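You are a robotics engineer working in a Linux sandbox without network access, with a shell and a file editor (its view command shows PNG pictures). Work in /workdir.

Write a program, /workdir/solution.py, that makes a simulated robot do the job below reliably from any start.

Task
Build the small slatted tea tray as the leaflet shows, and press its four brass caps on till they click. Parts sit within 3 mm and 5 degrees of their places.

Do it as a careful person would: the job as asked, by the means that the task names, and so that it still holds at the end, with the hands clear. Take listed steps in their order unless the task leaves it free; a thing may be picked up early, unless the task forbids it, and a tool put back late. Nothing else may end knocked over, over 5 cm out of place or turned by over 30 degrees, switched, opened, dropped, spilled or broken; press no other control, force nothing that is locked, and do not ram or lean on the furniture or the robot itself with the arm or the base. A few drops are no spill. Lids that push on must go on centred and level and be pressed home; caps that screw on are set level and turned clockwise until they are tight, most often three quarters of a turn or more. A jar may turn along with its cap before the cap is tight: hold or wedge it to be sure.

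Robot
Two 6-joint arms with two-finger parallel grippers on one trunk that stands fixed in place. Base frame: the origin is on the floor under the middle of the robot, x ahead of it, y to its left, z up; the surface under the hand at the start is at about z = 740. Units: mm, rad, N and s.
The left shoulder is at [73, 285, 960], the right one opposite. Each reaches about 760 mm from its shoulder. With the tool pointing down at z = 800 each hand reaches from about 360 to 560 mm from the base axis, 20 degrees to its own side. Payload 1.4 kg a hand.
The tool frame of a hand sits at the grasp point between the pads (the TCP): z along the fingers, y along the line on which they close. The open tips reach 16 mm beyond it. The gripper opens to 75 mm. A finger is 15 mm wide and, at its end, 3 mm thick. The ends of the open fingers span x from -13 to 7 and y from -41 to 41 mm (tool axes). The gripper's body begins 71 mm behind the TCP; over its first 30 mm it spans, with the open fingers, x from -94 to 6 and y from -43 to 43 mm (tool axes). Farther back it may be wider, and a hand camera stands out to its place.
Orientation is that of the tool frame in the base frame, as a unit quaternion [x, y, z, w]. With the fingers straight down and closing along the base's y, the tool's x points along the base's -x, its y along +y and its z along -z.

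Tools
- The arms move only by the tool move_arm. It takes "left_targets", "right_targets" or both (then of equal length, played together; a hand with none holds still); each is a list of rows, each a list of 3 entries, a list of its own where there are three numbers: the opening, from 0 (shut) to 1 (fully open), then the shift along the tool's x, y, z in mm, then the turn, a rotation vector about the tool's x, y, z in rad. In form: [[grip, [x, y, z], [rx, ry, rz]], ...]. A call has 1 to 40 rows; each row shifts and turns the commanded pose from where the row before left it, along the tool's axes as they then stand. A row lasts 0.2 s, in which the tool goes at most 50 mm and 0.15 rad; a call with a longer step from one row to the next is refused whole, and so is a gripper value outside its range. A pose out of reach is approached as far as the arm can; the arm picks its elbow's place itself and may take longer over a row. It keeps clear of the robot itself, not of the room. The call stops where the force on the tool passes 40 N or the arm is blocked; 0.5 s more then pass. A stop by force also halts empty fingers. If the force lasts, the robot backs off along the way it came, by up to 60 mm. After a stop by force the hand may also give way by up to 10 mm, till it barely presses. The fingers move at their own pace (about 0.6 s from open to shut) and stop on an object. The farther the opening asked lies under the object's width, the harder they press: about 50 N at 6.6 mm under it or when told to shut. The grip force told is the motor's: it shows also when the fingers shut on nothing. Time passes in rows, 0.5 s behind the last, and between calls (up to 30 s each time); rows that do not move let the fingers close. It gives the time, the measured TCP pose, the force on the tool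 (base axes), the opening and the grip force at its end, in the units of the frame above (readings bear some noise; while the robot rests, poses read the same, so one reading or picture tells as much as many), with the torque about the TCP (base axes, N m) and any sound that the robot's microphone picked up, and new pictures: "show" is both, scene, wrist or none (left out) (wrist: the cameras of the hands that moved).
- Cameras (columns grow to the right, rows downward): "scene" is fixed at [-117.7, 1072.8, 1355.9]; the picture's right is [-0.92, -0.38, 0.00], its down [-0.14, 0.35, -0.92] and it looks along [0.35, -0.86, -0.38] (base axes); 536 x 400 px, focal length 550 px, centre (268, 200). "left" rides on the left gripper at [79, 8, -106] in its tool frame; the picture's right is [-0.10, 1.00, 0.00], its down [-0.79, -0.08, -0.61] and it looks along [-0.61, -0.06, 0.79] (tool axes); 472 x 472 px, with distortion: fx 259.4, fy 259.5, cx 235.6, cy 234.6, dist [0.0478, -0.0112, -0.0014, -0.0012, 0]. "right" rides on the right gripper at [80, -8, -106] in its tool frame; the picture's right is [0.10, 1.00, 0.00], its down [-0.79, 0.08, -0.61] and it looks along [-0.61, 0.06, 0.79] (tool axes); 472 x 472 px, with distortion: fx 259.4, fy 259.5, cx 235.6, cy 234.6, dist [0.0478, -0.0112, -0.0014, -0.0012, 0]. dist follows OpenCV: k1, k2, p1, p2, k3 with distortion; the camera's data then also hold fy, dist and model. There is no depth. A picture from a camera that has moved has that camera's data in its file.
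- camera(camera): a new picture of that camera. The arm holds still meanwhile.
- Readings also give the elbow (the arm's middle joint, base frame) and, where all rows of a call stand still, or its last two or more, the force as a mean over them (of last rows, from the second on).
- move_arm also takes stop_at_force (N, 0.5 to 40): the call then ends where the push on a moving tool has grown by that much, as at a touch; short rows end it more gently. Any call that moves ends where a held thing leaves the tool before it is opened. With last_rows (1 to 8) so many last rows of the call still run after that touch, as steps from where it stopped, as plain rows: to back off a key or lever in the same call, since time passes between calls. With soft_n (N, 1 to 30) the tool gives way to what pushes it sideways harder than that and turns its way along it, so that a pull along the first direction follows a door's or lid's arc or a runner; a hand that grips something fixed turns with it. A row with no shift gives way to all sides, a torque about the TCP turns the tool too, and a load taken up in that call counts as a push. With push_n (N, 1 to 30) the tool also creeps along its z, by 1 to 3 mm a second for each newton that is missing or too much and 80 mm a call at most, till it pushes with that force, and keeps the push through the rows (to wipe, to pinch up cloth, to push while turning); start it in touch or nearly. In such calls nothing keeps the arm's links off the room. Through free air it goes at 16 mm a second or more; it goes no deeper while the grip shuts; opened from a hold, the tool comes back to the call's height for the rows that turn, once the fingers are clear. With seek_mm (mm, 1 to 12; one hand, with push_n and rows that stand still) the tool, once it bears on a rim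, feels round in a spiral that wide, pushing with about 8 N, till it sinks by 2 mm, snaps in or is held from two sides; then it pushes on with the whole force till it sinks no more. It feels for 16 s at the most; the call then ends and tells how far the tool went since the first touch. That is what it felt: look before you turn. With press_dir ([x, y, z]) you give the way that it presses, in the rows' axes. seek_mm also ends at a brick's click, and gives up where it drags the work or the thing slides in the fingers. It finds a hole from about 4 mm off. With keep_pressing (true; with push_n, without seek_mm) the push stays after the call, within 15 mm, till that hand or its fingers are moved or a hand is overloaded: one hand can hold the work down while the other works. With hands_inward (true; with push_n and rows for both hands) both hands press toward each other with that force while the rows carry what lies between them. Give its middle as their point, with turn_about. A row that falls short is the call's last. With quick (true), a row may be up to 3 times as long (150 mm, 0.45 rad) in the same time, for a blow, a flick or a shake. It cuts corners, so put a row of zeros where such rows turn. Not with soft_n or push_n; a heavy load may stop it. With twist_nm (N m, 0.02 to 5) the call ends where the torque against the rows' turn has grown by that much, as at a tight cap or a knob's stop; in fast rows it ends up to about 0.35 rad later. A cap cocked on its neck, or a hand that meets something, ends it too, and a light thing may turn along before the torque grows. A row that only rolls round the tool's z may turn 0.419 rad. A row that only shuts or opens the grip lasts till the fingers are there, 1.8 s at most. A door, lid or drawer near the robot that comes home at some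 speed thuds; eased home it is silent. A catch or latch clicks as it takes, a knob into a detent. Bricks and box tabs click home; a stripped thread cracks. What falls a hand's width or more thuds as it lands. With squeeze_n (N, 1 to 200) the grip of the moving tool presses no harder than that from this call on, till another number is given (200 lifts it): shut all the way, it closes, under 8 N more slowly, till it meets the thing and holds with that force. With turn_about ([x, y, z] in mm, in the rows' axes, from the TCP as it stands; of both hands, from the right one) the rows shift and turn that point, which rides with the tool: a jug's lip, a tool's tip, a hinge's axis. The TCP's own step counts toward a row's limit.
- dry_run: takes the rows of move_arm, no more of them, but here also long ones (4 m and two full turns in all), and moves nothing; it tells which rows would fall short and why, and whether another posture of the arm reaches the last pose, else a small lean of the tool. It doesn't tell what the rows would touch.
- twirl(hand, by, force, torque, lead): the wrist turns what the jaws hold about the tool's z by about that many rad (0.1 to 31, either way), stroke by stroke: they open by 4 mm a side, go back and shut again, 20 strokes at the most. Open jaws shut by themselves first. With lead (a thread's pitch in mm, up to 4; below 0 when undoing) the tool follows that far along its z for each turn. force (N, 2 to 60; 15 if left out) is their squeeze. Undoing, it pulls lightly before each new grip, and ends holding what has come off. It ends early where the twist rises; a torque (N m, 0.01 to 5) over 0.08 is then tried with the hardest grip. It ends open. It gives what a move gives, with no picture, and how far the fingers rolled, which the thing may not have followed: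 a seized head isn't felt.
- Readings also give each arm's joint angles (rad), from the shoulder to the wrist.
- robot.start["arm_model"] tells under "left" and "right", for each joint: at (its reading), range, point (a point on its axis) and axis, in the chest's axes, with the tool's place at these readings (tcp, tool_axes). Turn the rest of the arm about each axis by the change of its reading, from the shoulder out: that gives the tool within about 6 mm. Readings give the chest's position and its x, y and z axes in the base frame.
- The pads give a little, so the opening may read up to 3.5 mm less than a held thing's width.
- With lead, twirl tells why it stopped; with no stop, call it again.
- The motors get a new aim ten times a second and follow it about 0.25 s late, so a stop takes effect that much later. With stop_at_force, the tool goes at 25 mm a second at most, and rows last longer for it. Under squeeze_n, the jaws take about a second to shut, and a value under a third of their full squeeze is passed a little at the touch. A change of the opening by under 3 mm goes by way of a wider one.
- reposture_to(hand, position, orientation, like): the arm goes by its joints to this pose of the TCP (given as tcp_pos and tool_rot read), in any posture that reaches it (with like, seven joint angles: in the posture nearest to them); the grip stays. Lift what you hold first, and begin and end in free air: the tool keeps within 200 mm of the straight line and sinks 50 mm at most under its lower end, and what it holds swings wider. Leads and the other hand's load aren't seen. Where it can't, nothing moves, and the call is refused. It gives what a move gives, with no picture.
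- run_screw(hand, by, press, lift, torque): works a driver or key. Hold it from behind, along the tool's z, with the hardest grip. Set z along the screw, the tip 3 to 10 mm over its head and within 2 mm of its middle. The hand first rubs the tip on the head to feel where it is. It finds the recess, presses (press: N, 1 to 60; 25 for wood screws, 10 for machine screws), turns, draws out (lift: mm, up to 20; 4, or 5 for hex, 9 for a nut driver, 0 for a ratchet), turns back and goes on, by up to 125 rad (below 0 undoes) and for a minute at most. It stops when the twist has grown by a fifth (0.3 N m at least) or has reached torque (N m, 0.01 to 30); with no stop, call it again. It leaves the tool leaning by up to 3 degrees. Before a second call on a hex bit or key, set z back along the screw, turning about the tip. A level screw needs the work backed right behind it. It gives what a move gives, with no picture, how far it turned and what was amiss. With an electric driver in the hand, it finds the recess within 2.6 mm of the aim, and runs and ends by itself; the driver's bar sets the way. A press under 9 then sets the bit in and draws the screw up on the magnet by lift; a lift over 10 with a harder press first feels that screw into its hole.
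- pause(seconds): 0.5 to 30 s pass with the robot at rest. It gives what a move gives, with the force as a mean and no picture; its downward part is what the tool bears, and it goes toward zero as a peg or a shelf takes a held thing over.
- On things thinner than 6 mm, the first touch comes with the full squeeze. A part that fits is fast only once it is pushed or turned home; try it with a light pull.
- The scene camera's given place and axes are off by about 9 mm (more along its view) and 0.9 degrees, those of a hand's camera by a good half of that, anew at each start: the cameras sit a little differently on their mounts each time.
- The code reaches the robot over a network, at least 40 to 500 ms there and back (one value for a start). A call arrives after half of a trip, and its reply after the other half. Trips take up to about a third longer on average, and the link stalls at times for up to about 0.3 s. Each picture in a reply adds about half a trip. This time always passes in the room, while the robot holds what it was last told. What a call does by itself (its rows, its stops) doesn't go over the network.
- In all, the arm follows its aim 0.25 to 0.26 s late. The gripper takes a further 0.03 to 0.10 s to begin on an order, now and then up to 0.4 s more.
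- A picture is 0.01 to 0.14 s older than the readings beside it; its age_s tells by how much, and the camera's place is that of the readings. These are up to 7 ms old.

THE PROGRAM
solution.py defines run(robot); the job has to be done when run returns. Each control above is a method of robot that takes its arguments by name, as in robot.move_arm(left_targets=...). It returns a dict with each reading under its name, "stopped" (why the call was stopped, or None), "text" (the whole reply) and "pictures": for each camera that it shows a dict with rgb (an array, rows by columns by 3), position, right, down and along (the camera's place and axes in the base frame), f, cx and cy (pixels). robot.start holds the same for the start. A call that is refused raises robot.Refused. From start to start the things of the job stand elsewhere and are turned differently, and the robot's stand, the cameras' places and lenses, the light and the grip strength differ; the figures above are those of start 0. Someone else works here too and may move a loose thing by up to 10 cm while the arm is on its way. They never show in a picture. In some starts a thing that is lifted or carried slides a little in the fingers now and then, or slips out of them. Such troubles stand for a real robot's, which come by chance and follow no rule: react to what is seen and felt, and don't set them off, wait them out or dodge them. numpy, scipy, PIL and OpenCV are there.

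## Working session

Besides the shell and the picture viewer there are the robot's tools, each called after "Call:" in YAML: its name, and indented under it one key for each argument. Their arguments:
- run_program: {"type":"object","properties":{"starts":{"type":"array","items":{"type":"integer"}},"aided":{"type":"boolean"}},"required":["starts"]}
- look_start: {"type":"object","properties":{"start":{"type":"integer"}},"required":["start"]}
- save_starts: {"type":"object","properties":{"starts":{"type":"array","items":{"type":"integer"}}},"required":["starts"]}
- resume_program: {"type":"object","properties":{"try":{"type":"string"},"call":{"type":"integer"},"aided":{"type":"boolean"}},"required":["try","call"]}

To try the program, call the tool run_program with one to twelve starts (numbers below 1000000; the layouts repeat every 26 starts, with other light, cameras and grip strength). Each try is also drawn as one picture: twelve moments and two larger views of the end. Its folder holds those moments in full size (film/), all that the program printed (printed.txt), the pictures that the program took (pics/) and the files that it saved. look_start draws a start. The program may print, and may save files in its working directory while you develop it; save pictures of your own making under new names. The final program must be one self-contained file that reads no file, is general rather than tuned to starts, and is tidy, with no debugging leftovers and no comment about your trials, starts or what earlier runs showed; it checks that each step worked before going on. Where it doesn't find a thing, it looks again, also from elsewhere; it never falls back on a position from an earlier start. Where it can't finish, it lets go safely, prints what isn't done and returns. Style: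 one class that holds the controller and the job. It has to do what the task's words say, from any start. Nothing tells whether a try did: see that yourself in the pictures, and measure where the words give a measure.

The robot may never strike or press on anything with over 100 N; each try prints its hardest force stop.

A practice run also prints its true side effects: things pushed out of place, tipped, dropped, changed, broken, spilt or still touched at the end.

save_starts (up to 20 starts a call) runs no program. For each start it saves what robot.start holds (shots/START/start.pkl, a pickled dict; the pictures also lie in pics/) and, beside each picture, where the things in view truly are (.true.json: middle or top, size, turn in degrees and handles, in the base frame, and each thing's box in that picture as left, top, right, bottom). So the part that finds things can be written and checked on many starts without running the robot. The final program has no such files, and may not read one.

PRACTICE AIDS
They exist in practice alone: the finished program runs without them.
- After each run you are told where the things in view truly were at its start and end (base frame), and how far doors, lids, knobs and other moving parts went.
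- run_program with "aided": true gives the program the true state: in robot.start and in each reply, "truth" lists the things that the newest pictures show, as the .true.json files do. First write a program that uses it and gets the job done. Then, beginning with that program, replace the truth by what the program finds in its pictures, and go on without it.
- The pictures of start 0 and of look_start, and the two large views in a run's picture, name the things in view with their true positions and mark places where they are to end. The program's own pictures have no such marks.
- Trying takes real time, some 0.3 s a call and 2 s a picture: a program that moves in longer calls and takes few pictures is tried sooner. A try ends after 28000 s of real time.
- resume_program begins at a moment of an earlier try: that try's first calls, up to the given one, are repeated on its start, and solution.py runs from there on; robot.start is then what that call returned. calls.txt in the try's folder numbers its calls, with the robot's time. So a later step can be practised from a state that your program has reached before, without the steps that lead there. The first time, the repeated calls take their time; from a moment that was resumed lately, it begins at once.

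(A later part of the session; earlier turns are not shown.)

```bash
cd /workdir && sed -n 1,440p src/e_job.py
```

```text
# ---------------------------------------------------------------- the job

FRICTION = np.array([5.5, 17.0, 8.0, 6.0, 9.0, 7.0]) / 1000
STIFFNESS = np.array([80.0, 80.0, 80.0, 10.0, 10.0, 10.0]) * 1000
RUN_UP = np.array([22.0, 0.0, 22.0, -20.0, -30.0, 28.0]) / 1000
PARKED = (40, 230, 0)
SURVEY = [PARKED, (0, 200, 0), (-45, 230, 0), (-42, 400, 10), (-3, 380, 8), (32, 400, 10), (20, 535, 25),
          (-8, 535, 25), (-35, 535, 25)]
MAP_LOW, MAP_HIGH = (60, -720), (900, 720)
REGRIP = 3.5  # the cost of putting a part down and taking it anew
SETBACKS = 30
PUSHED = doubt_of((3, 3, 0.5), (0.1, 0.1, 1.5))  # how the frame may shift on the table
SEATED = doubt_of((0.6, 0.5, 0.5), (0.7, 0.2, 0.3))  # how a part may lie in its seat, and on top of it
PERCHED = doubt_of((3, 2.5, 2.5), (3, 1.5, 1.5))
ASLANT = doubt_of((0, 0, 7), (4, 4, 0))
SETTLED = doubt_of((0.4, 0.2, 0.25), (0.2, 0.15, 0.2))  # how a part may shift in the fingers: as a rule, and when it slides
SLID = doubt_of((3, 0.3, 3), (0.5, 3, 0.5))


class TrayBuilder:
    """Drives the two arms and builds the tray. A step that fails raises RuntimeError and is tried anew."""

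    def __init__(self, robot):
        self.robot = robot
        self.random = np.random.default_rng(0)
        self.hands = [self.make_hand(number, name) for number, name in enumerate(('left', 'right'))]
        self.seats = make_seats()
        self.parts, self.misses = [], []
        self.frame = self.ground = self.heights = self.lane = self.reply = None
        self.clicked, self.troubles = False, 0

    # ------------------------------------------------------------ moving

    def make_hand(self, number, name):
        start, side = self.robot.start, 1 - 2 * number
        hand = Record(number=number, name=name, side=side, root=np.add(start['chest position'], (60, 300 * side, 0)),
                      errors=np.zeros(UNKNOWNS), trim=np.array([0, -0.006, 0, 0, 0, 0]), drift=np.zeros(6),
                      grip=1.0, held=None, parked=False, landings=0)
        self.read(hand, start)
        hand.aim, hand.goal = hand.reading, hand.joints
        picture = start['pictures'][name]
        axes = np.array([picture['right'], picture['down'], picture['along']]).T
        hand.given_mount = inverse(hand.reading) @ pose(picture['position'], axes)
        return hand

    def read(self, hand, reply):
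        self.reply = reply
        for line in reply['text'].splitlines():
            if line.startswith('heard'):
                self.clicked = (self.clicked or 'snap' in line or 'click' in line) and 'pop' not in line
        hand.reading = pose(reply[hand.name + '_tcp_pos'], quaternion_matrix(reply[hand.name + '_tool_rot']))
        hand.joints, hand.width = solve(hand.root, hand.reading), reply[hand.name + '_gripper_width']
        hand.tool = tool_pose(hand, hand.joints)

    def play(self, hand, path, look=False):
        """Moves along rows of joint angles, leading each joint by its friction; gives a view at the end if asked."""
        rows = []
        for joints in path:
            joints = self.off_stand(hand, joints)
            hand.drift = np.clip(hand.drift + (joints - hand.goal) / 0.002, -1, 1)
            hand.goal = joints
            start = hand.aim
            led = self.off_stand(hand, np.clip(joints + hand.trim + FRICTION * hand.drift, JOINT_LOW, JOINT_HIGH), 5)
            whole = to_step(inverse(start) @ forward(hand.root, led))
            count = int(max(np.linalg.norm(whole[:3]) / 49, np.linalg.norm(whole[3:]) / 0.147)) + 1
            for number in range(count):
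                step = to_step(inverse(hand.aim) @ start @ from_step(whole * (number + 1) / count))
                step = np.r_[step[:3].round(1), step[3:].round(3)]  # the robot rounds too, and would drift off
                hand.aim = hand.aim @ from_step(step)
                rows.append([hand.grip, step[:3].tolist(), step[3:].tolist()])
        while rows:
            batch, rows = rows[:40], rows[40:]
            show = 'wrist' if look and not rows else 'none'
            self.read(hand, self.robot.move_arm(**{hand.name + '_targets': batch}, show=show))
            reason = self.reply['stopped'] or 'out of reach' in self.reply['text'] and 'a pose was out of reach'
            if reason:
                self.regain(hand)
                raise RuntimeError(f'the {hand.name} arm stopped: {reason}')
        return self.view(hand) if look else None

    def regain(self, hand):
        """After a stop the commanded pose is unknown: draw back a little, then command a pose outright."""
        step = to_step(inverse(hand.tool) @ tool_pose(hand, self.off_stand(hand, self.lifted(hand, hand.joints, 35)))) / 3
        self.read(hand, self.robot.move_arm(**{hand.name + '_targets': [[hand.grip, step[:3].tolist(), step[3:].tolist()]] * 3}))
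        hand.aim, hand.goal = hand.reading, hand.joints
        self.robot.reposture_to(hand=hand.name, position=self.reply[hand.name + '_tcp_pos'],
                                orientation=self.reply[hand.name + '_tool_rot'], like=self.reply[hand.name + '_joint angles'])

    def view(self, hand):
        picture = self.reply['pictures'][hand.name]
        lens = Record(fx=picture['f'], fy=picture['fy'], cx=picture['cx'], cy=picture['cy'],
                      dist=np.array(picture['dist'], float))
        view = Record(hand=hand, lens=lens, rgb=picture['rgb'], joints=hand.joints, width=hand.width)
        self.orient(view)
        return view

    @staticmethod
    def orient(view):
        """Brings a view up to date with what is known of its hand's errors."""
        view.camera = camera_pose(view.hand, view.joints)
        view.free = gripper_mask(view.lens, view.rgb.shape[:2], mount_pose(view.hand), view.width, 3)

    def set_opening(self, hand, opening):
        hand.grip = float(np.clip(opening / FULL_OPENING, 0, 1))
        self.play(hand, [hand.goal])

    @staticmethod
    def lifted(hand, joints, height):
        return reachable(joints_for(hand, raised(tool_pose(hand, joints), height)))

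    @staticmethod
    def extent(hand):
        """Points on the hand and its load, in the tool's axes."""
        load = [apply(hand.hold, outline_of(hand.held.kind))] if hand.held else []
        return np.vstack([*hand_points(hand.held_width if hand.held else hand.grip * FULL_OPENING), *load])

    def off_stand(self, hand, joints, margin=9):
        """The same posture, or else one further ahead that keeps the hand and its load off the robot's stand."""
        short = margin - stand_gap(hand, joints, self.extent(hand))
        return reachable(joints_for(hand, pose(X * short) @ tool_pose(hand, joints))) if short > 0 else joints

    def headroom(self, hand, joints):
        """How far the hand and its load are above everything on the table."""
        tool = tool_pose(hand, joints)
        if self.heights is None:
            return tool[2, 3] - TABLE - 105
        return clearance(self.heights, self.heights.broad, tool, self.extent(hand))

    def route(self, hand, end):
        """Corners of a way to some joint angles that passes over everything, if need be with the arm drawn in."""
        def drawn_in(joints):
            return reachable(joints + max(1.35 - joints[2], 0) * np.array([0, -0.62, 1, -0.38, 0, 0]))

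        start, best = hand.goal, None
        for stops in ([start, end], [start, drawn_in(start), drawn_in(end), end]):
            way = np.vstack([np.linspace(a, b, int(np.abs(b - a).max() / 0.05) + 2) for a, b in zip(stops, stops[1:])])
            way = [self.off_stand(hand, joints) for joints in way]
            needs = np.array([max(28 - self.headroom(hand, joints), 0) for joints in way])
            needs = np.array([needs[max(index - 2, 0):index + 3].max() for index in range(len(needs))])
            if best is None or needs[1:-1].sum() + 300 < best[1][1:-1].sum():
                best = way, needs
        return [start] + [self.lifted(hand, joints, need) if need else joints for joints, need in zip(*best)] + [end]

    def travel(self, hand, joints, look=False):
        """Goes a long way, and ends with every joint coming from its usual side."""
        for other in self.hands:
            if other is not hand and not other.parked and hand.parked:
                self.park(other)
        hand.parked, hand.landings = False, 0
        before = reachable(joints - RUN_UP - (0, 0.04, 0, -0.04, 0, 0))
        return self.play(hand, paced(self.route(hand, before)) + [(before + joints) / 2, joints, joints], look)

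    def lookout(self, hand, bearing, distance, lean):
        bearing = np.radians(bearing) * hand.side
        position = np.r_[hand.root[:2] + distance * np.array([np.cos(bearing), np.sin(bearing)]), TABLE + 210]
        return reachable(solve(hand.root, pose(position, tool_attitude(bearing, np.radians(lean)))))

    def park(self, hand):
        hand.parked = False
        self.travel(hand, self.lookout(hand, *PARKED))
        hand.parked = True

    def column(self, hand, tool, start, end, stride=8.0):
        """Rows straight up or down between two heights above a pose."""
        heights = np.linspace(start, end, int(abs(end - start) / stride) + 2)[1:]
        return [reachable(joints_for(hand, raised(tool, height))) for height in heights]

    def land(self, hand, tool, tolerance=0.7, rise=20.0, look=False, tries=4):
        """Comes down to a pose in free air, again and again till the readings agree with it; the joints are sticky."""
        top = reachable(joints_for(hand, raised(tool, rise)))
        for attempt in range(tries):
            before = reachable(top - RUN_UP)
            corners = [hand.goal, self.lifted(hand, hand.goal, max(tool[2, 3] + rise - hand.tool[2, 3], 0)), before]
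            self.play(hand, paced(corners) + [top] + self.column(hand, tool, rise, 0))
            miss = to_step(inverse(hand.tool) @ tool_pose(hand, hand.goal))
            across = np.linalg.norm((hand.tool[:3, :3] @ miss[:3]) * (1, 1, 0.5)) + 40 * np.linalg.norm(miss[3:])
            if across < tolerance + 0.1 * attempt:
                break
            hand.landings += 1
            hand.trim = np.clip(hand.trim + max(0.8 / hand.landings, 0.3) * (hand.goal - hand.joints), -0.035, 0.035)
        return self.play(hand, [hand.goal], True) if look else None

    def rise(self, hand, height, look=False):
        return self.play(hand, self.column(hand, tool_pose(hand, hand.goal), 0, height, 12.0), look)

    # ------------------------------------------------------------ getting to know the robot and the table

    def calibrate(self):
        """Finds the frame, and learns the errors of both arms and cameras from views of the fingers and of it."""
        for hand in sorted(self.hands, key=lambda hand: abs(hand.tool[1, 3])):
            self.park(hand)
        sightings, views = [], []
        for hand in self.hands:
            views += self.survey(hand)
            sightings += self.sight_fingers(hand)
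        middle, spread = np.r_[np.zeros(2 * UNKNOWNS), TABLE], np.r_[HAND_SPREAD, HAND_SPREAD, 1.5]
        values, _ = self.adopt(sightings, middle, middle, spread)
        for view in views:
            self.orient(view)
        start = self.spot_frame(views, ['red'], 1)[0]
        middle, values, spread = np.r_[middle, start], np.r_[values, start], np.r_[spread, 25, 25, 0.1]
        values, doubt = self.adopt(sightings, values, middle, spread)
        for hand in self.hands[::-1]:
            for joints in self.viewpoints(hand, np.r_[values[-3:-1], TABLE + 33], 190, 8):
                view = self.travel(hand, joints, look=True)
                sighting = Record(hand=hand, stay=0, joints=view.joints)
                index = unknowns_of(sighting)
                guess = expected_place(sighting, values[index])
                _, matrix = slopes(lambda own: to_step(inverse(guess) @ expected_place(sighting, own)), values[index])
                near = matrix @ doubt[np.ix_(index, index)] @ matrix.T + 2 * carried(MODEL_DOUBT, inverse(guess))
                found = fit(view, SHAPES['frame'], guess, (near, 2 * near))
                if found.support > 0.75:
                    sighting.place = found.place
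                    sighting.knowledge = weigh(found.knowledge, carried(MODEL_DOUBT, inverse(found.place)))
                    sightings.append(sighting)
                    values, doubt = self.adopt(sightings, values, middle, spread)
                views.append(view)
            if sum(sighting.hand is hand and sighting.misfit < 60 for sighting in sightings) < 6:
                raise RuntimeError(f'the {hand.name} camera has not seen the frame well enough')
        self.frame = make_thing('frame', flat_pose(*values[-3:-1], values[-4], values[-1]))
        for view in views:
            self.orient(view)
        return views

    def adopt(self, sightings, values, middle, spread):
        values, doubt = adjust(sightings, values, middle, spread)
        for hand in self.hands:
            hand.errors = values[hand.number * UNKNOWNS:][:UNKNOWNS]
            hand.tool = tool_pose(hand, hand.joints)
        return values, doubt

    def survey(self, hand):
        hand.grip = 0.0
        return [self.travel(hand, self.lookout(hand, *station), look=True) for station in SURVEY]

    def sight_fingers(self, hand):
        sightings = []
        self.travel(hand, self.lookout(hand, -3, 400, 8))
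        for opening in (34.0, FULL_OPENING):
            self.set_opening(hand, opening)
            view = self.play(hand, [hand.goal], look=True)
            view.free[3:int(0.68 * len(view.free)), 3:-3] = True
            near = carried(np.diag(HAND_SPREAD[6:12] ** 2), hand.given_mount)
            found = fit(view, finger_shape(view.width), inverse(hand.given_mount), (near, 2 * near))
            sightings.append(Record(hand=hand, stay=None, place=found.place,
                                    knowledge=weigh(found.knowledge, doubt_of(0.4, 0.3))))
        hand.grip = 0.0
        return sightings

    @staticmethod
    def spot_frame(views, colours, count):
        ground = table_map(views, TABLE + 30, (160, -400), (800, 400))
        layer = np.max([ground.layers[colour] for colour in colours], 0)
        patches = find_patches(ground, layer, *SIZES['frame'][:2], 30, count)
        if not patches:
            raise RuntimeError('the frame is not in sight')
        return patches

    def look_round(self):
        """Surveys the table anew, and finds the frame again."""
        views = [view for hand in sorted(self.hands, key=lambda hand: hand.parked) for view in self.survey(hand)]
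        last, found = heading(self.frame.place), []
        colours = ['red', 'tan', 'black'] if self.seats[0].filled else ['red']
        for x, y, yaw in [(*self.frame.place[:2, 3], last)] + self.spot_frame(views, colours, 3):
            frame = make_thing('frame', flat_pose(x, y, TABLE, last + (yaw - last + ROUND) % np.pi - ROUND))
            frame.shape, frame.moves = self.frame.shape, self.frame.moves
            self.examine(views, frame, [])
            found.append(frame)
        frame = max(found, key=lambda frame: frame.score)
        if frame.score < 0.7:
            raise RuntimeError('the frame is not in sight')
        self.frame = frame
        return views

    def viewpoints(self, hand, centre, distance, count):
        """Postures, as unlike as may be, from which the hand's camera looks at a point from about some distance."""
        bearing, choice = np.arctan2(*(centre - hand.root)[1::-1]), []
        for number in range(12000):
            attitude = tool_attitude(*self.random.uniform((bearing - 1.7, -0.3, -0.45), (bearing + 1.7, 0.55, 0.45)))
            ray = attitude @ (-0.28, 0, 0.96)
            eye = centre - ray * distance * self.random.uniform(1, 1.5 + number / 3000)
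            tool = pose(eye - attitude @ hand.given_mount[:3, 3], attitude)
            joints = joints_for(hand, tool)
            if joint_room(joints) > 0.1 and min(self.headroom(hand, joints), stand_gap(hand, joints, self.extent(hand))) > 22:
                choice.append(np.r_[joints, ray])
            if len(choice) == 150:
                break
        if not choice:
            return []
        choice = np.array(choice)
        chosen = [choice[np.argmax(choice[:, 5])]]
        while len(chosen) < count:
            apart = np.linalg.norm((choice[:, None] - chosen) * (2, 1, 1, 1, 1, 0.6, 2, 2, 2), axis=2).min(1)
            chosen.append(choice[np.argmax(apart)])
        return sorted(np.array(chosen)[:, :6], key=lambda joints: joints[5])

    def close_views(self, centre, distance, count):
        """Looks at a point from several sides with the hand that is best placed for it."""
        hand = min(self.hands, key=lambda hand: np.linalg.norm(centre - hand.root) + 80 * hand.parked)
        hand.grip = 0.0
        for joints in self.viewpoints(hand, centre, distance, count):
            yield self.travel(hand, joints, look=True)

    def take_stock(self, views):
        """Finds the loose parts that are still needed, and maps the table."""
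        for view in views:
            view.free = view.free & ~silhouette(view, self.frame)
        ground = table_map(views, TABLE + 10, MAP_LOW, MAP_HIGH)
        self.parts = []
        ground.table = table_top(ground)
        free = ground.table & ~covered(ground, self.frame.place, *SIZES['frame'][:2])
        self.gather(ground, views, ['pan'], free)
        lay_of_land(ground, self.things())
        self.gather(ground, views, ['slat', 'rail', 'bearer', 'cap'], free & ~ground.other)
        ground.blocked = blocked_cells(ground, self.things())
        self.ground = ground
        self.update_heights()

    def gather(self, ground, views, kinds, region):
        """Adds the best sightings of some kinds to the parts; of two that lie in the same place the better stays."""
        wanted = {kind: len(self.open_seats(kind)) for kind in kinds}
        found = [make_thing(kind, flat_pose(x, y, TABLE + 4, yaw)) for kind in kinds if wanted[kind]
                 for x, y, yaw in find_patches(ground, ground.layers[SHAPES[kind].colour] * region, *SIZES[kind][:2],
                                               14 if kind == 'pan' else 10, wanted[kind] + (1 if kind == 'pan' else 4))]
        for part in found:
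            self.examine(views, part, [self.frame])
            if part.kind in ('slat', 'rail'):
                part.score += 0.15 * (ends_shown(ground, part) - 0.5)
            part.score -= 0.1 * sum(miss.kind == part.kind and overlap(part, miss) for miss in self.misses)
        for part in sorted(found, key=lambda part: -part.score):
            if part.score > 0.45 and wanted[part.kind] and not any(overlap(part, other) for other in self.things()):
                wanted[part.kind] -= 1
                self.parts.append(part)

    def examine(self, views, thing, others):
        """Fits a thing in the two views that show its place best, and scores it."""
        for view in best_views(views, thing.kind, thing.place)[:2]:
            doubt = thing.doubt + 3 * carried(MODEL_DOUBT, inverse(thing.place) @ view.camera)
            thing.score += self.observe(view, thing, (doubt, 2 * doubt), others, 0.55).merit / 2

    def identify(self, part):
        """Tells from close by which way up a part lies."""
        kind, others = plain_kind(part.kind), self.things(part)
        middle = apply(part.place, Z * SIZES[part.kind][2] / 2)
        options = [make_thing(lie, flat_pose(*middle - Z * SIZES[lie][2] / 2, heading(part.place) + yaw))
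                   for lie, yaw in LIES[kind]]
        for view in self.close_views(middle, 85 + SIZES[kind][0] / 2, 4):
            for option in options:
                doubt = option.doubt + doubt_of(1.5, 0.4)
                found = self.observe(view, option, (doubt, 2 * doubt), others, 0.6)
                option.score += evidence(view, option.kind, found.place)
        best = max(options, key=lambda option: option.score)
        part.kind, part.shape, part.place, part.sure = best.kind, best.shape, best.place, True
        self.update_heights()

    @staticmethod
    def observe(view, thing, doubts, others, needed, margin=0.0):
        """Fits a thing in a view, where other things may hide it; it is put where it is seen if the fit is good."""
        guess = inverse(view.camera) @ thing.place
        blockers = [(inverse(thing.place) @ other.place, other.shape.boxes + [[-margin], [margin]]) for other in others]
        found = fit(view, thing.shape, guess, doubts, blockers)
        found.good = found.merit > needed
        if found.good:
            whole = found.place, np.linalg.inv(found.prior + found.knowledge)
            place, thing.doubt = whole if thing.kind == 'frame' else tempered(found, guess)
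            thing.place = view.camera @ place
        return found

    def observe_loose(self, view, thing, doubt):
        """Finds a thing that should lie on the ground. It may have been shifted, or may lie aslant on something."""
        shifted = doubt + doubt_of((min(SIZES[thing.kind][0] / 8, 18) + 3, 6, 0), (0, 0, 4))
        found = self.observe(view, thing, (doubt, shifted, shifted + ASLANT), self.things(thing), 0.62)
        if not found.good:
            self.misses.append(thing)
            raise RuntimeError(f'the {thing.kind} is not where it was')
        thing.aslant = thing.aslant or found.surprise == 2

    def observe_frame(self, view, doubt, *others):
        """Finds the frame anew, and tells how much of its outline is in sight."""
        found = self.observe(view, self.frame, (doubt, doubt + PUSHED, doubt + 8 * PUSHED), others, 0.72, 1.0)
        if not found.good and found.seen > 40:
            raise RuntimeError('the frame is not where it was')
        return found.seen * found.good

    def observe_held(self, view):
        """Measures how the part sits in the fingers, and tells whether that is well and it has not slid."""
        hand, part, before = view.hand, view.hand.held, view.hand.hold
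        self.check_grip(hand)
        part.place = hand.tool @ before
        shares, needed = ((0, 0.3), 0.45) if plain_kind(part.kind) == 'cap' else ((0, 1, 5), 0.5)
        found = self.observe(view, part, [carried(hand.doubt + share * SLID, inverse(before)) for share in shares], [], needed)
        hand.hold, hand.doubt = inverse(hand.tool) @ part.place, SETTLED
        slide = to_step(hand.hold @ inverse(before))
        steady = (np.linalg.norm(slide[:3]) < 3.5 and abs(slide[4]) < 0.07) or part.moves > 2
        tips = apply(inverse(hand.hold), hand_points(hand.width)[0])[:, 2].min()
        return found.good and steady and (2.2 if part.kind == 'cap' else -0.5) < tips < SIZES[part.kind][2] - 3

    @staticmethod
    def check_grip(hand):
        if hand.width < hand.held_width / 2:
            raise RuntimeError(f'the {hand.held.kind} has left the fingers')

    def things(self, *left_out):
        return [thing for thing in [self.frame] + self.parts
                if not any(thing is other for other in left_out + tuple(hand.held for hand in self.hands))]

    def open_seats(self, kind):
        return [seat for seat in self.seats if seat.kind == plain_kind(kind) and not seat.filled]

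    def loose_parts(self, kind):
        return [part for part in self.parts if plain_kind(part.kind) == kind]

    def update_heights(self):
        self.heights = relief(self.ground, self.things())

    # ------------------------------------------------------------ planning

    def pose_costs(self, hand, tools, openings, heights, seat=False):
        """What it costs the hand to be at some poses and to come down to them; openings go with the first axis."""
        joints = joints_for(hand, tools)
        room = np.minimum(joint_room(joints), joint_room(joints_for(hand, raised(tools, 30))))
        costs = np.where(room > 0.07, 2 * ramp(room, 0.3, 0.07) ** 2, np.inf)
        costs += (4 if seat else 1) * ramp(joints[..., 2], 1.05, 0.45) ** 2
        for opening in np.unique(openings):
            chosen = np.isfinite(costs) & (openings == opening).reshape(-1, *[1] * (costs.ndim - 1))
            ends, rest = hand_points(opening)
            gap = clearance(heights, heights.broad, tools[chosen], rest)
            costs[chosen] += np.where(gap > 0, 2 * ramp(gap, 10, 0) ** 2, np.inf)
            if not seat:
                costs[chosen] += 8 * ramp(clearance(heights, heights.fine, tools[chosen], ends), -3, -12)
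            chosen &= np.isfinite(costs) & (tools[..., 0, 3] < STAND_FRONT + 190)
            gap = stand_gap(hand, joints[chosen], rest)
            costs[chosen] += np.where(gap > 9, (2 + 4 * self.troubles) * ramp(gap, 35, 9) ** 2, np.inf)
        return costs

    def seat_pose_costs(self, hand, frame, tools, openings, heights):
        """At a seat the camera should also be over the frame, so as to see much of it."""
        aside = np.linalg.norm((tools[..., :3, 3] + 50 * tools[..., :3, 0] - frame[:3, 3])[..., :2], axis=-1)
```

```bash
cd /workdir && sed -n 440,880p src/e_job.py
```

```text
        aside = np.linalg.norm((tools[..., :3, 3] + 50 * tools[..., :3, 0] - frame[:3, 3])[..., :2], axis=-1)
        return self.pose_costs(hand, tools, openings, heights, True) + 3 * ramp(aside, 115, 170)

    def take_costs(self, hand, thing, heights):
        """For each grip on a thing: its least cost, and the tool's pose in the thing's axes then."""
        grips = GRIPS[thing.kind]
        costs = self.pose_costs(hand, grasping_pose(thing.place, grips.tools), grips.widths + 14, heights)
        costs += grips.side_prices[..., None] + self.random.uniform(0, min(self.troubles, 3), costs.shape)
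        costs, tools = costs.reshape(len(costs), -1), grips.tools.reshape(len(costs), -1, 4, 4)
        return costs.min(1), tools[np.arange(len(tools)), costs.argmin(1)]

    def spot_costs(self, hand, kind, spots):
        """For each grip and spot, what it costs to put a part down there, or to take it up."""
        grips = GRIPS[kind]
        tools = spots[None, :, None] @ grips.tools[:, None, 0, ::len(grips.turns) // 8 or 1]
        return self.pose_costs(hand, tools, grips.widths + 14, self.heights).min(2)

    def give_costs(self, hand, kind, seat, frame, heights):
        """For each grip, what it costs to set a part into its seat, or to turn one that lies the wrong way."""
        grips = GRIPS[kind]
        if kind in TURNED:
            return grips.turning
        tools = frame @ seat.place @ grips.tools[:, 0]
        return grips.prices + self.seat_pose_costs(hand, frame, tools, grips.widths + 4, heights).min(1)

    def spots(self, kind):
        """Free places to put a part down, and the cost of going on with it from each."""
        taken = self.ground.blocked | (self.lane.cells if self.lane else False)
        for thing in self.things():
            taken = taken | covered(self.ground, thing.place, *np.add(SIZES[thing.kind][:2], SIZES[thing.kind][2] - 10))
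        spots = level_spots(self.ground, taken, kind, 18 - 3 * min(self.troubles, 3), np.random.default_rng(self.troubles))
        seat, frame = self.open_seats(kind)[0], self.lane.goal if self.lane else self.frame.place
        costs = [self.spot_costs(hand, kind, spots) + np.minimum(self.give_costs(hand, kind, seat, frame, self.heights), 40)[:, None]
                 for hand in self.hands]
        return spots, np.minimum(np.min(costs, (0, 1)), 60)

    def plan(self, parts, seat=None):
        """The best way to take one of some parts: for its seat if one is given, or else to put it in a better place."""
        direct, staged = [], []
        for part in parts:
            heights = relief(self.ground, self.things(part))
            for hand in self.hands:
                take, tools = self.take_costs(hand, part, heights)
                staged.append(Record(part=part, hand=hand, tools=tools, costs=take + 2 * part.moves, direct=False))
                if seat:
                    give = self.give_costs(hand, part.kind, seat, self.frame.place, heights)
                    direct.append(Record(part=part, hand=hand, tools=tools, costs=take + give, direct=True))
        if all(plan.costs.min() > REGRIP for plan in direct):
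            for kind in {part.kind for part in parts}:
                spots, onward = self.spots(kind)
                for hand in self.hands:
                    put = (self.spot_costs(hand, kind, spots) + onward).min(1, initial=np.inf)
                    direct += [Record(**{**vars(plan), 'costs': plan.costs + put + GRIPS[kind].prices / 2 + REGRIP})
                               for plan in staged if plan.hand is hand and plan.part.kind == kind]
        plan = min(direct, key=lambda plan: plan.costs.min())
        if plan.costs.min() == np.inf:
            raise RuntimeError(f'no hand can take a {parts[0].kind} to its seat')
        plan.tool, plan.width = plan.tools[plan.costs.argmin()], GRIPS[plan.part.kind].widths[plan.costs.argmin()]
        return plan

    def site_cost(self, frame, in_way=()):
        """How awkward the open seats, and the parts that are not in its way, would be with the frame at some place."""
        heights = relief(self.ground, [Record(shape=self.frame.shape, place=frame)])
        total = 0.0
        for part in self.parts:
            if not any(part is other for other in in_way):
                total += min(self.take_costs(self.hands[int(part.place[1, 3] < 0)], part, heights)[0].min(), 40)
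        for seat in self.seats:
            if not seat.filled:
                lying = [part.place[1, 3] for part in self.loose_parts(seat.kind)]
                costs = [self.give_costs(hand, seat.kind, seat, frame, heights).min() * (2 if seat.kind == 'bearer' else 1)
                         + REGRIP * (hand.side * np.mean(lying or 0) < 0) for hand in self.hands]
                total += min(*costs, 40)
        return total

    def plan_drag(self):
        """The best way to drag the frame to a better place, with the parts that are in its way; None if it may stay."""
        here, grips, ground = levelled(self.frame.place), GRIPS['frame'], self.ground
        heights, (length, width, _) = relief(ground, []), SIZES['frame']
        best, least = None, self.site_cost(here) - 8 - 8 * self.frame.moves
        for way, gap in sliding_ways(ground, here, np.random.default_rng(self.troubles)):
            goal = way[-1]
            cost = np.hypot(*(goal - here)[:2, 3]) / 60 + 3 * abs(heading(inverse(here) @ goal)) + 4 * ramp(gap, 10, 0)
            lane = np.any([covered(ground, place, length + 30, width + 30) for place in way[1:]], 0)
            in_way = [part for part in self.parts if (lane & covered(ground, part.place, *SIZES[part.kind][:2])).any()]
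            cost += REGRIP * len(in_way)
            cost += self.site_cost(goal, in_way) if cost < least else 0
            for hand in self.hands if cost < least else ():
                tools = grips.tools[:, 0, 0]
                costs = (self.pose_costs(hand, way[::3] @ tools[:, None], grips.widths + 14, heights).max(1) + grips.prices
                         + self.pose_costs(hand, here @ tools, grips.widths + 14, self.heights)) / 2
                if cost + costs.min() < least:
                    least, index = cost + costs.min(), costs.argmin()
                    best = Record(part=self.frame, hand=hand, tool=tools[index], width=grips.widths[index], goal=goal,
                                  cells=lane, in_way=in_way)
        return best

    # ------------------------------------------------------------ taking and putting down

    def grasp(self, plan):
        """Looks at a thing twice on the way down to it, and closes the fingers on it."""
        hand, part, side = plan.hand, plan.part, abs(plan.tool[2, 1])
        opening = jaws(plan.width, SIZES[part.kind][2], np.arcsin(side)).opening

        def over(height):
            tool = grasping_pose(part.place, plan.tool)
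            return pose(height * unit(Z - tool[:3, 1] * tool[2, 1])) @ tool

        hand.grip = opening / FULL_OPENING
        if part is not self.frame and not part.aslant:
            part.place = resting(self.ground, part.kind, part.place)
        view, before = self.travel(hand, reachable(joints_for(hand, over(65))), look=True), part.place[:3, 3]
        self.observe_loose(view, part, loose_doubt(part.kind))
        if part.sure and np.linalg.norm(np.cross(part.place[:3, 3] - before, unit(before - view.camera[:3, 3]))) > 8:
            raise RuntimeError(f'the {part.kind} has been moved')
        self.observe_loose(self.land(hand, over(22), 2.0, look=True), part, part.doubt + doubt_of(0.3, 0.1))
        self.land(hand, over(20), 1.2, rise=12)
        leaning = [self.loaded(hand, over(0), [(PAD, -Z * 3 * ramp(side, 0.15, 0.4))])] * 3
        self.play(hand, [reachable(joints) for joints in [joints_for(hand, over(height)) for height in (13, 7, 3, 0)] + leaning])
        self.set_opening(hand, 0)
        if not -4.5 < hand.width - plan.width < 2.5 + side * SIZES[part.kind][2]:
            width = hand.width
            self.set_opening(hand, max(width + 6, opening))
            raise RuntimeError(f'the fingers closed to {width} mm on the {part.kind}')
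        hold, unguided = inverse(hand.tool) @ part.place, np.array([1, 0, 1, 0, 1, 0])
        hand.held, hand.held_width, hand.origin = part, hand.width, part.place
        hand.hold = hold if part is self.frame or hand.width > plan.width + 1.5 else squared(hold, part.kind)
        hand.doubt = (carried(part.doubt, hold) * np.outer(unguided, unguided)
                      + doubt_of((0.5 + 2 * side, 0.4, 0.4 + 3 * side), (0.6 + 10 * side, 0.2 + 2 * side, 0.5)))
        self.update_heights()

    def pick(self, plan):
        """Takes a part up; tells whether it sits in the fingers as it should."""
        self.grasp(plan)
        return self.observe_held(self.rise(plan.hand, 50, look=True)) and abs(plan.hand.hold[1, 2]) < 0.1

    def let_go(self, hand, room=12):
        self.set_opening(hand, hand.width + room)
        hand.held = None
        self.update_heights()

    def put_down(self, hand):
        """Lays the held part on the best free spot. A narrow one may be let go a little aslant; it rights itself."""
        part = hand.held
        spots, onward = self.spots(part.kind)
        if not part.aslant:
            spots, onward = np.r_[spots, [hand.origin]], np.r_[onward, 70]
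        narrow = np.ptp(apply(hand.hold, corners_of(part.kind))[:, 0]) < 32
        slants = np.array([0, 0.2, -0.2, 0.35, -0.35] if narrow else [0])
        middle = apply(hand.hold, Z * SIZES[part.kind][2] / 2)
        turns = GRIPS[part.kind].turns
        tools = spots[:, None, None] @ turns[:, None] @ [inverse(turned_about(middle, Y * slant) @ hand.hold) for slant in slants]
        costs = self.pose_costs(hand, tools[None], np.array([hand.width + 12]), self.heights)[0] + (slants / 0.15) ** 2
        costs += (onward + np.linalg.norm(spots[:, :3, 3] - hand.tool[:3, 3], axis=1) / 300)[:, None, None]
        if not np.isfinite(costs).any():
            raise RuntimeError(f'there is no spot for the {part.kind}')
        spot, turn, slant = np.unravel_index(costs.argmin(), costs.shape)
        place, tool = spots[spot] @ turns[turn], tools[spot, turn, slant]
        view = self.travel(hand, reachable(joints_for(hand, raised(tool, 40))), look=True)
        self.observe_held(view)
        tool = place @ inverse(turned_about(middle, Y * slants[slant]) @ hand.hold)
        self.land(hand, raised(tool, 12), 2.5, tries=2)
        self.play(hand, self.column(hand, tool, 12, -1.5, 4.0))
        part.place, part.moves, part.aslant = place, part.moves + 1, False
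        self.let_go(hand)
        self.observe_loose(self.rise(hand, 50, look=True), part, loose_doubt(part.kind))

    def drag(self, plan):
        hand = plan.hand
        self.frame.moves += 1
        self.grasp(plan)
        way = between(levelled(self.frame.place), plan.goal, 30)
        grip = inverse(way[0]) @ raised(tool_pose(hand, hand.goal), -1)
        self.play(hand, [reachable(joints_for(hand, place @ grip)) for place in way])
        hand.drift[:] = 0
        self.play(hand, [hand.joints])
        self.frame.place = levelled(hand.tool @ hand.hold)
        self.frame.place[2, 3] = way[0][2, 3]
        self.let_go(hand)
        self.observe_frame(self.rise(hand, 70, look=True), doubt_of((5, 5, 2), (0.4, 0.4, 2.5)))
        self.update_heights()

    def empty_hands(self):
        """After a setback: lays down what is still held, where it is if nothing better can be done, and draws clear."""
        for hand in self.hands:
            if hand.held and hand.width < hand.held_width / 2:
                hand.held = None
            if hand.held and hand.held is not self.frame:
                try:
                    self.rise(hand, 40)
                    self.put_down(hand)
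                except RuntimeError as trouble:
                    print('While putting down:', trouble)
            if hand.held:
                gap = clearance(self.heights, self.heights.fine, hand.tool @ hand.hold, outline_of(hand.held.kind))
                self.play(hand, self.column(hand, hand.tool, 0, -max(gap, 0), 5.0))
                self.let_go(hand)
            if not hand.parked:
                self.rise(hand, 60)

    # ------------------------------------------------------------ building

    @staticmethod
    def loaded(hand, tool, loads):
        """The joint angles to ask for so that the soft arm, held at a pose, exerts forces at points of the tool."""
        joints = joints_for(hand, tool)
        torques = sum(slopes(lambda angles: apply(tool_pose(hand, angles), point), joints)[1].T @ force
                      for point, force in loads)
        return joints + torques / STIFFNESS

    def mouth_for(self, hand, seat):
        """Where in the frame the held part goes into its seat, turned the way that suits the arm; None if none does."""
        places = seat.place @ GRIPS[seat.kind].turns
        costs = self.seat_pose_costs(hand, self.frame.place, (self.frame.place @ places @ inverse(hand.hold))[None],
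                                     np.array([hand.width + 4]), self.heights)[0]
        return raised(places[costs.argmin()], seat.entry) if costs.min() < np.inf else None

    def insert(self, hand, seat, mouth):
        """Sets the held part into its seat; tells whether that was done, or whether it has slid and must be taken anew."""
        part = hand.held
        self.frame.place = levelled(self.frame.place)

        def over(height):
            return raised(self.frame.place @ mouth @ inverse(hand.hold), height)

        aside = over(0)[:3, 1] * 65 * (part.kind == 'pan')  # the pan would hide the frame from the camera
        for offset in sorted((aside, -aside), key=lambda offset: offset @ (over(0)[:3, 3] - hand.root)):
            view = self.travel(hand, reachable(joints_for(hand, pose(offset) @ over(45))), look=True)
            if not self.observe_held(view):
                return False
            if self.observe_frame(view, doubt_of((3, 3, 2), (0.4, 0.4, 1.0)), part) > 20:
                break
        self.play(hand, paced([hand.goal, reachable(joints_for(hand, over(35)))]))
        for attempt in range(5):
            view = self.land(hand, over(16 if part.kind == 'cap' else 8), 1.5, look=True, tries=1)
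            self.check_grip(hand)
            if part.kind != 'cap' and not self.observe_held(view):
                return False
            doubt = doubt_of((2, 2, 0.5), (0.1, 0.1, 1)) if attempt else doubt_of(1.0, 0.3)
            self.observe_frame(view, self.frame.doubt + doubt, part)
            if self.try_seat(hand, seat, self.frame.place @ mouth, attempt):
                self.release(hand, seat)
                return True
        return False

    def try_seat(self, hand, seat, mouth, attempt):
        """One try at bringing the held part home; if it fails, the part is lifted out again."""
        kind, self.clicked = seat.kind, False
        seat.tries += attempt > 0
        aim = AIMS[(seat.tries - 1) % len(AIMS)] * AIM_SHARES[kind] * (attempt > 0)
        shift, depth = self.enter(hand, mouth, aim, seat.tries)
        tool = mouth @ pose((*shift, -seat.entry)) @ inverse(hand.hold)
        if kind == 'cap' and self.press(hand, tool, seat.tries):
            return True
        if kind != 'cap' and depth > ENTERED[kind]:
            self.lower(hand, tool, seat.entry - depth)
            depth = self.sunk(hand, mouth)[1]
            if depth > seat.entry - 5:
                return True
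        self.play(hand, self.column(hand, tool, seat.entry - depth, seat.entry + 12, 12.0))
        return False

    def enter(self, hand, mouth, aim, attempt):
        """Feels the held part into the mouth of its seat."""
        kind = hand.held.kind
        stages = np.array(ENTRIES[kind], float)
        stages[:, :3] += aim
        half = np.array(SIZES[kind]) * (0.5, 0.5, 0)

        def row(stage, a, b):
            toe, heel = half * (a, b, 1), half * (-a, b, 1)
            tilt = rotation(Y * np.radians(stage[4]) * a) @ rotation(-X * np.radians(stage[3]) * b)
            place = mouth @ pose(toe + stage[:3] * (a, b, 1) - tilt @ toe, tilt)
            return self.loaded(hand, place @ inverse(hand.hold),
                               [(apply(hand.hold, toe), mouth[:3, :3] @ (stage[5:8] * (a, b, 1))),
                                (apply(hand.hold, heel), mouth[:3, :3] @ (0, stage[8] * b, stage[9]))])

        rooms = [min(joint_room(np.array([row(stage, *signs) for stage in stages])).min(), 0.1) for signs in SIGNS]
        choice = [signs for signs, room in zip(SIGNS, rooms) if room > max(rooms) - 0.03]
        signs = choice[attempt % len(choice)] if stages[:, 3:5].any() else SIGNS[0]
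        start = tool_pose(hand, row(stages[0] * (np.arange(10) < 5), *signs))
        drop = 3 - stages[0, 2]
        self.land(hand, raised(start, drop), 1.0, tries=3)
        self.play(hand, self.column(hand, start, drop, 0, 4.0)
                  + [row(stage, *signs) for pair in zip(stages, stages[1:]) for stage in np.linspace(*pair, 4)[1:]])
        return self.sunk(hand, mouth)

    @staticmethod
    def sunk(hand, mouth):
        """How far the held part is off the middle of a seat's mouth, and how deep its highest bottom corner is in it."""
        reached = inverse(mouth) @ hand.tool @ hand.hold
        return reached[:2, 3], -apply(reached, corners_of(hand.held.kind)[:4])[:, 2].max()

    def lower(self, hand, tool, height):
        """Lowers a part that has entered its seat, circling a little so that it does not jam."""
        shifts = [(1.5 * np.cos(1.2 * number), 1.5 * np.sin(1.2 * number), max(height - 2.5 * number, -1))
                  for number in range(max(int(height / 2.5), 0) + 5)]
        self.play(hand, [self.loaded(hand, pose(shift) @ tool, [(PAD, -2 * Z)]) for shift in shifts]
                  + [joints_for(hand, raised(tool, -1))] * 2)

    def press(self, hand, tool, attempt):
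        """Presses a cap harder and harder, but only till it clicks; much more would pop it off."""
        def rows(start, end):
            return [self.loaded(hand, raised(tool, 2), [(apply(hand.hold, Z * 4), -Z * force)])
                    for force in np.linspace(start, end, 6)[1:]]

        last = 2
        for force in (9, 14, 19)[:2 + (attempt > 1)]:
            self.play(hand, rows(last, force))
            last = force
            if self.clicked:
                break
        self.play(hand, rows(last, 1.5))
        return self.clicked

    def release(self, hand, seat):
        """Lets go of a part in its seat, and sees that it has stayed there."""
        part = hand.held
        part.place = self.frame.place @ seat.place
        self.let_go(hand, SIZES['slat'][1] + 4 - hand.width if part.kind == 'slat' else 10)
        view = self.rise(hand, 50, look=True)
        self.observe_frame(view, self.frame.doubt + doubt_of((2, 2, 1.5), (0.4, 0.4, 1)), part)
        self.parts = [other for other in self.parts if other is not part]
        if not (self.review(seat, view) or self.review(seat)):
            raise RuntimeError(f'the {part.kind} is not seen at its seat')

    def mark(self, seat, filled):
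        if filled and not seat.filled:
            self.troubles = 0
        seat.filled = filled
        self.frame.shape = tray_shape(self.seats)
        self.update_heights()

    def seat_views(self, seat):
        """Views of a seat from several sides, each with its camera's place corrected by where it shows the frame."""
        self.frame.place = levelled(self.frame.place)
        part = make_thing(seat.kind, self.frame.place @ seat.place)
        for view in self.close_views(apply(self.frame.place, seat.place[:3, 3] * (0.4, 0.4, 1)), 190, 4):
            frame = Record(**vars(self.frame))
            if self.observe(view, frame, [doubt_of((3, 3, 2), (0.4, 0.4, 1))] * 2, [part], 0.7).good:
                view.camera = self.frame.place @ inverse(frame.place) @ view.camera
                yield view

    def review(self, seat, *views):
        """Tells whether a part is seen at a seat. If it lies well the seat counts as filled; if not, the part as loose."""
        if seat.kind == 'cap':
            shown = (dome_shown(view, self.frame.place @ seat.place) for view in chain(views, self.seat_views(seat)))
            self.mark(seat, any(share > 0.45 for share in shown))
            return seat.filled
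        views = list(self.seat_views(seat))
        options = [make_thing(seat.kind, self.frame.place @ place) for place in perches(seat)]
        for option in options:
            option.doubt = SEATED if option is options[0] else PERCHED
        for view in views:
            for option in options:
                option.score += self.observe(view, option, [option.doubt + doubt_of(0.4, 0.1)], [self.frame], 0.6).merit / len(views)
        best = max(options, key=lambda option: option.score + 0.04 * (option is options[0]))
        corners = corners_of(seat.kind)
        strayed = np.linalg.norm(apply(inverse(self.frame.place @ seat.place) @ best.place, corners) - corners, axis=1).max()
        seen = best.score > (0.55 if seat.kind == 'pan' and strayed < 4.5 else 0.8)
        if seen and strayed < 4.5:
            self.mark(seat, True)
        elif seen:
            best.aslant = best.sure = True
            self.parts.append(best)
            self.update_heights()
        return seen

    def fetch(self, parts, seat=None):
        """Brings one of some parts a step on: into the seat, the right way up, or to a better place."""
        plan = self.plan(parts, seat)
        hand, part = plan.hand, plan.part
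        if plain_kind(part.kind) in LIES and not part.sure:
            return self.identify(part)
        if self.pick(plan) and plan.direct:
            if part.kind in TURNED:
                part.kind, quarter_turn = TURNED[part.kind]
                part.shape, part.sure, hand.hold = SHAPES[part.kind], False, hand.hold @ quarter_turn
            elif (mouth := self.mouth_for(hand, seat)) is not None and self.insert(hand, seat, mouth):
                return
        self.put_down(hand)
        if part.moves > 4:
            raise RuntimeError(f'the {part.kind} has been put down too often')

    def bring_frame_near(self):
        while len(self.open_seats('slat')) == 6 and (lane := self.plan_drag()):
            self.lane = lane
            if lane.in_way:
                self.fetch(lane.in_way)
            else:
                self.drag(lane)
        self.lane = None

    def fill_seats(self):
        for seat in self.seats:
            if self.troubles and not seat.filled and len(self.loose_parts(seat.kind)) < len(self.open_seats(seat.kind)):
                self.review(seat)
            while not seat.filled:
                parts = self.loose_parts(seat.kind)
                if not parts:
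                    raise RuntimeError(f'no {seat.kind} is in sight')
                aslant = [part for part in parts if part.aslant]
                self.fetch(aslant or parts, None if aslant else seat)

    def inspect(self):
        if not all([self.review(seat) for seat in self.seats if seat.kind == 'cap']):
            raise RuntimeError('a cap has come off')

    def build(self):
        for _ in range(SETBACKS):
            try:
                self.empty_hands()
                self.take_stock(self.look_round() if self.frame else self.calibrate())
                self.bring_frame_near()
                self.fill_seats()
                self.inspect()
                break
            except (RuntimeError, self.robot.Refused) as trouble:
                print('Setback:', trouble)
                if self.lane:
                    self.frame.moves += 1
                self.lane, self.troubles = None, self.troubles + 1
                if self.troubles > 7:
                    break
        self.finish()

    def finish(self):
        try:
            self.empty_hands()
            for hand in self.hands:
                if not hand.parked:
                    self.park(hand)
        except (RuntimeError, self.robot.Refused) as trouble:
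            print('While drawing back:', trouble)
        missing = [seat.kind for seat in self.seats if not seat.filled]
        print('Not done. Still to be set in: ' + ', '.join(missing) if missing else 'The tray is built.')


def run(robot):
    TrayBuilder(robot).build()
```

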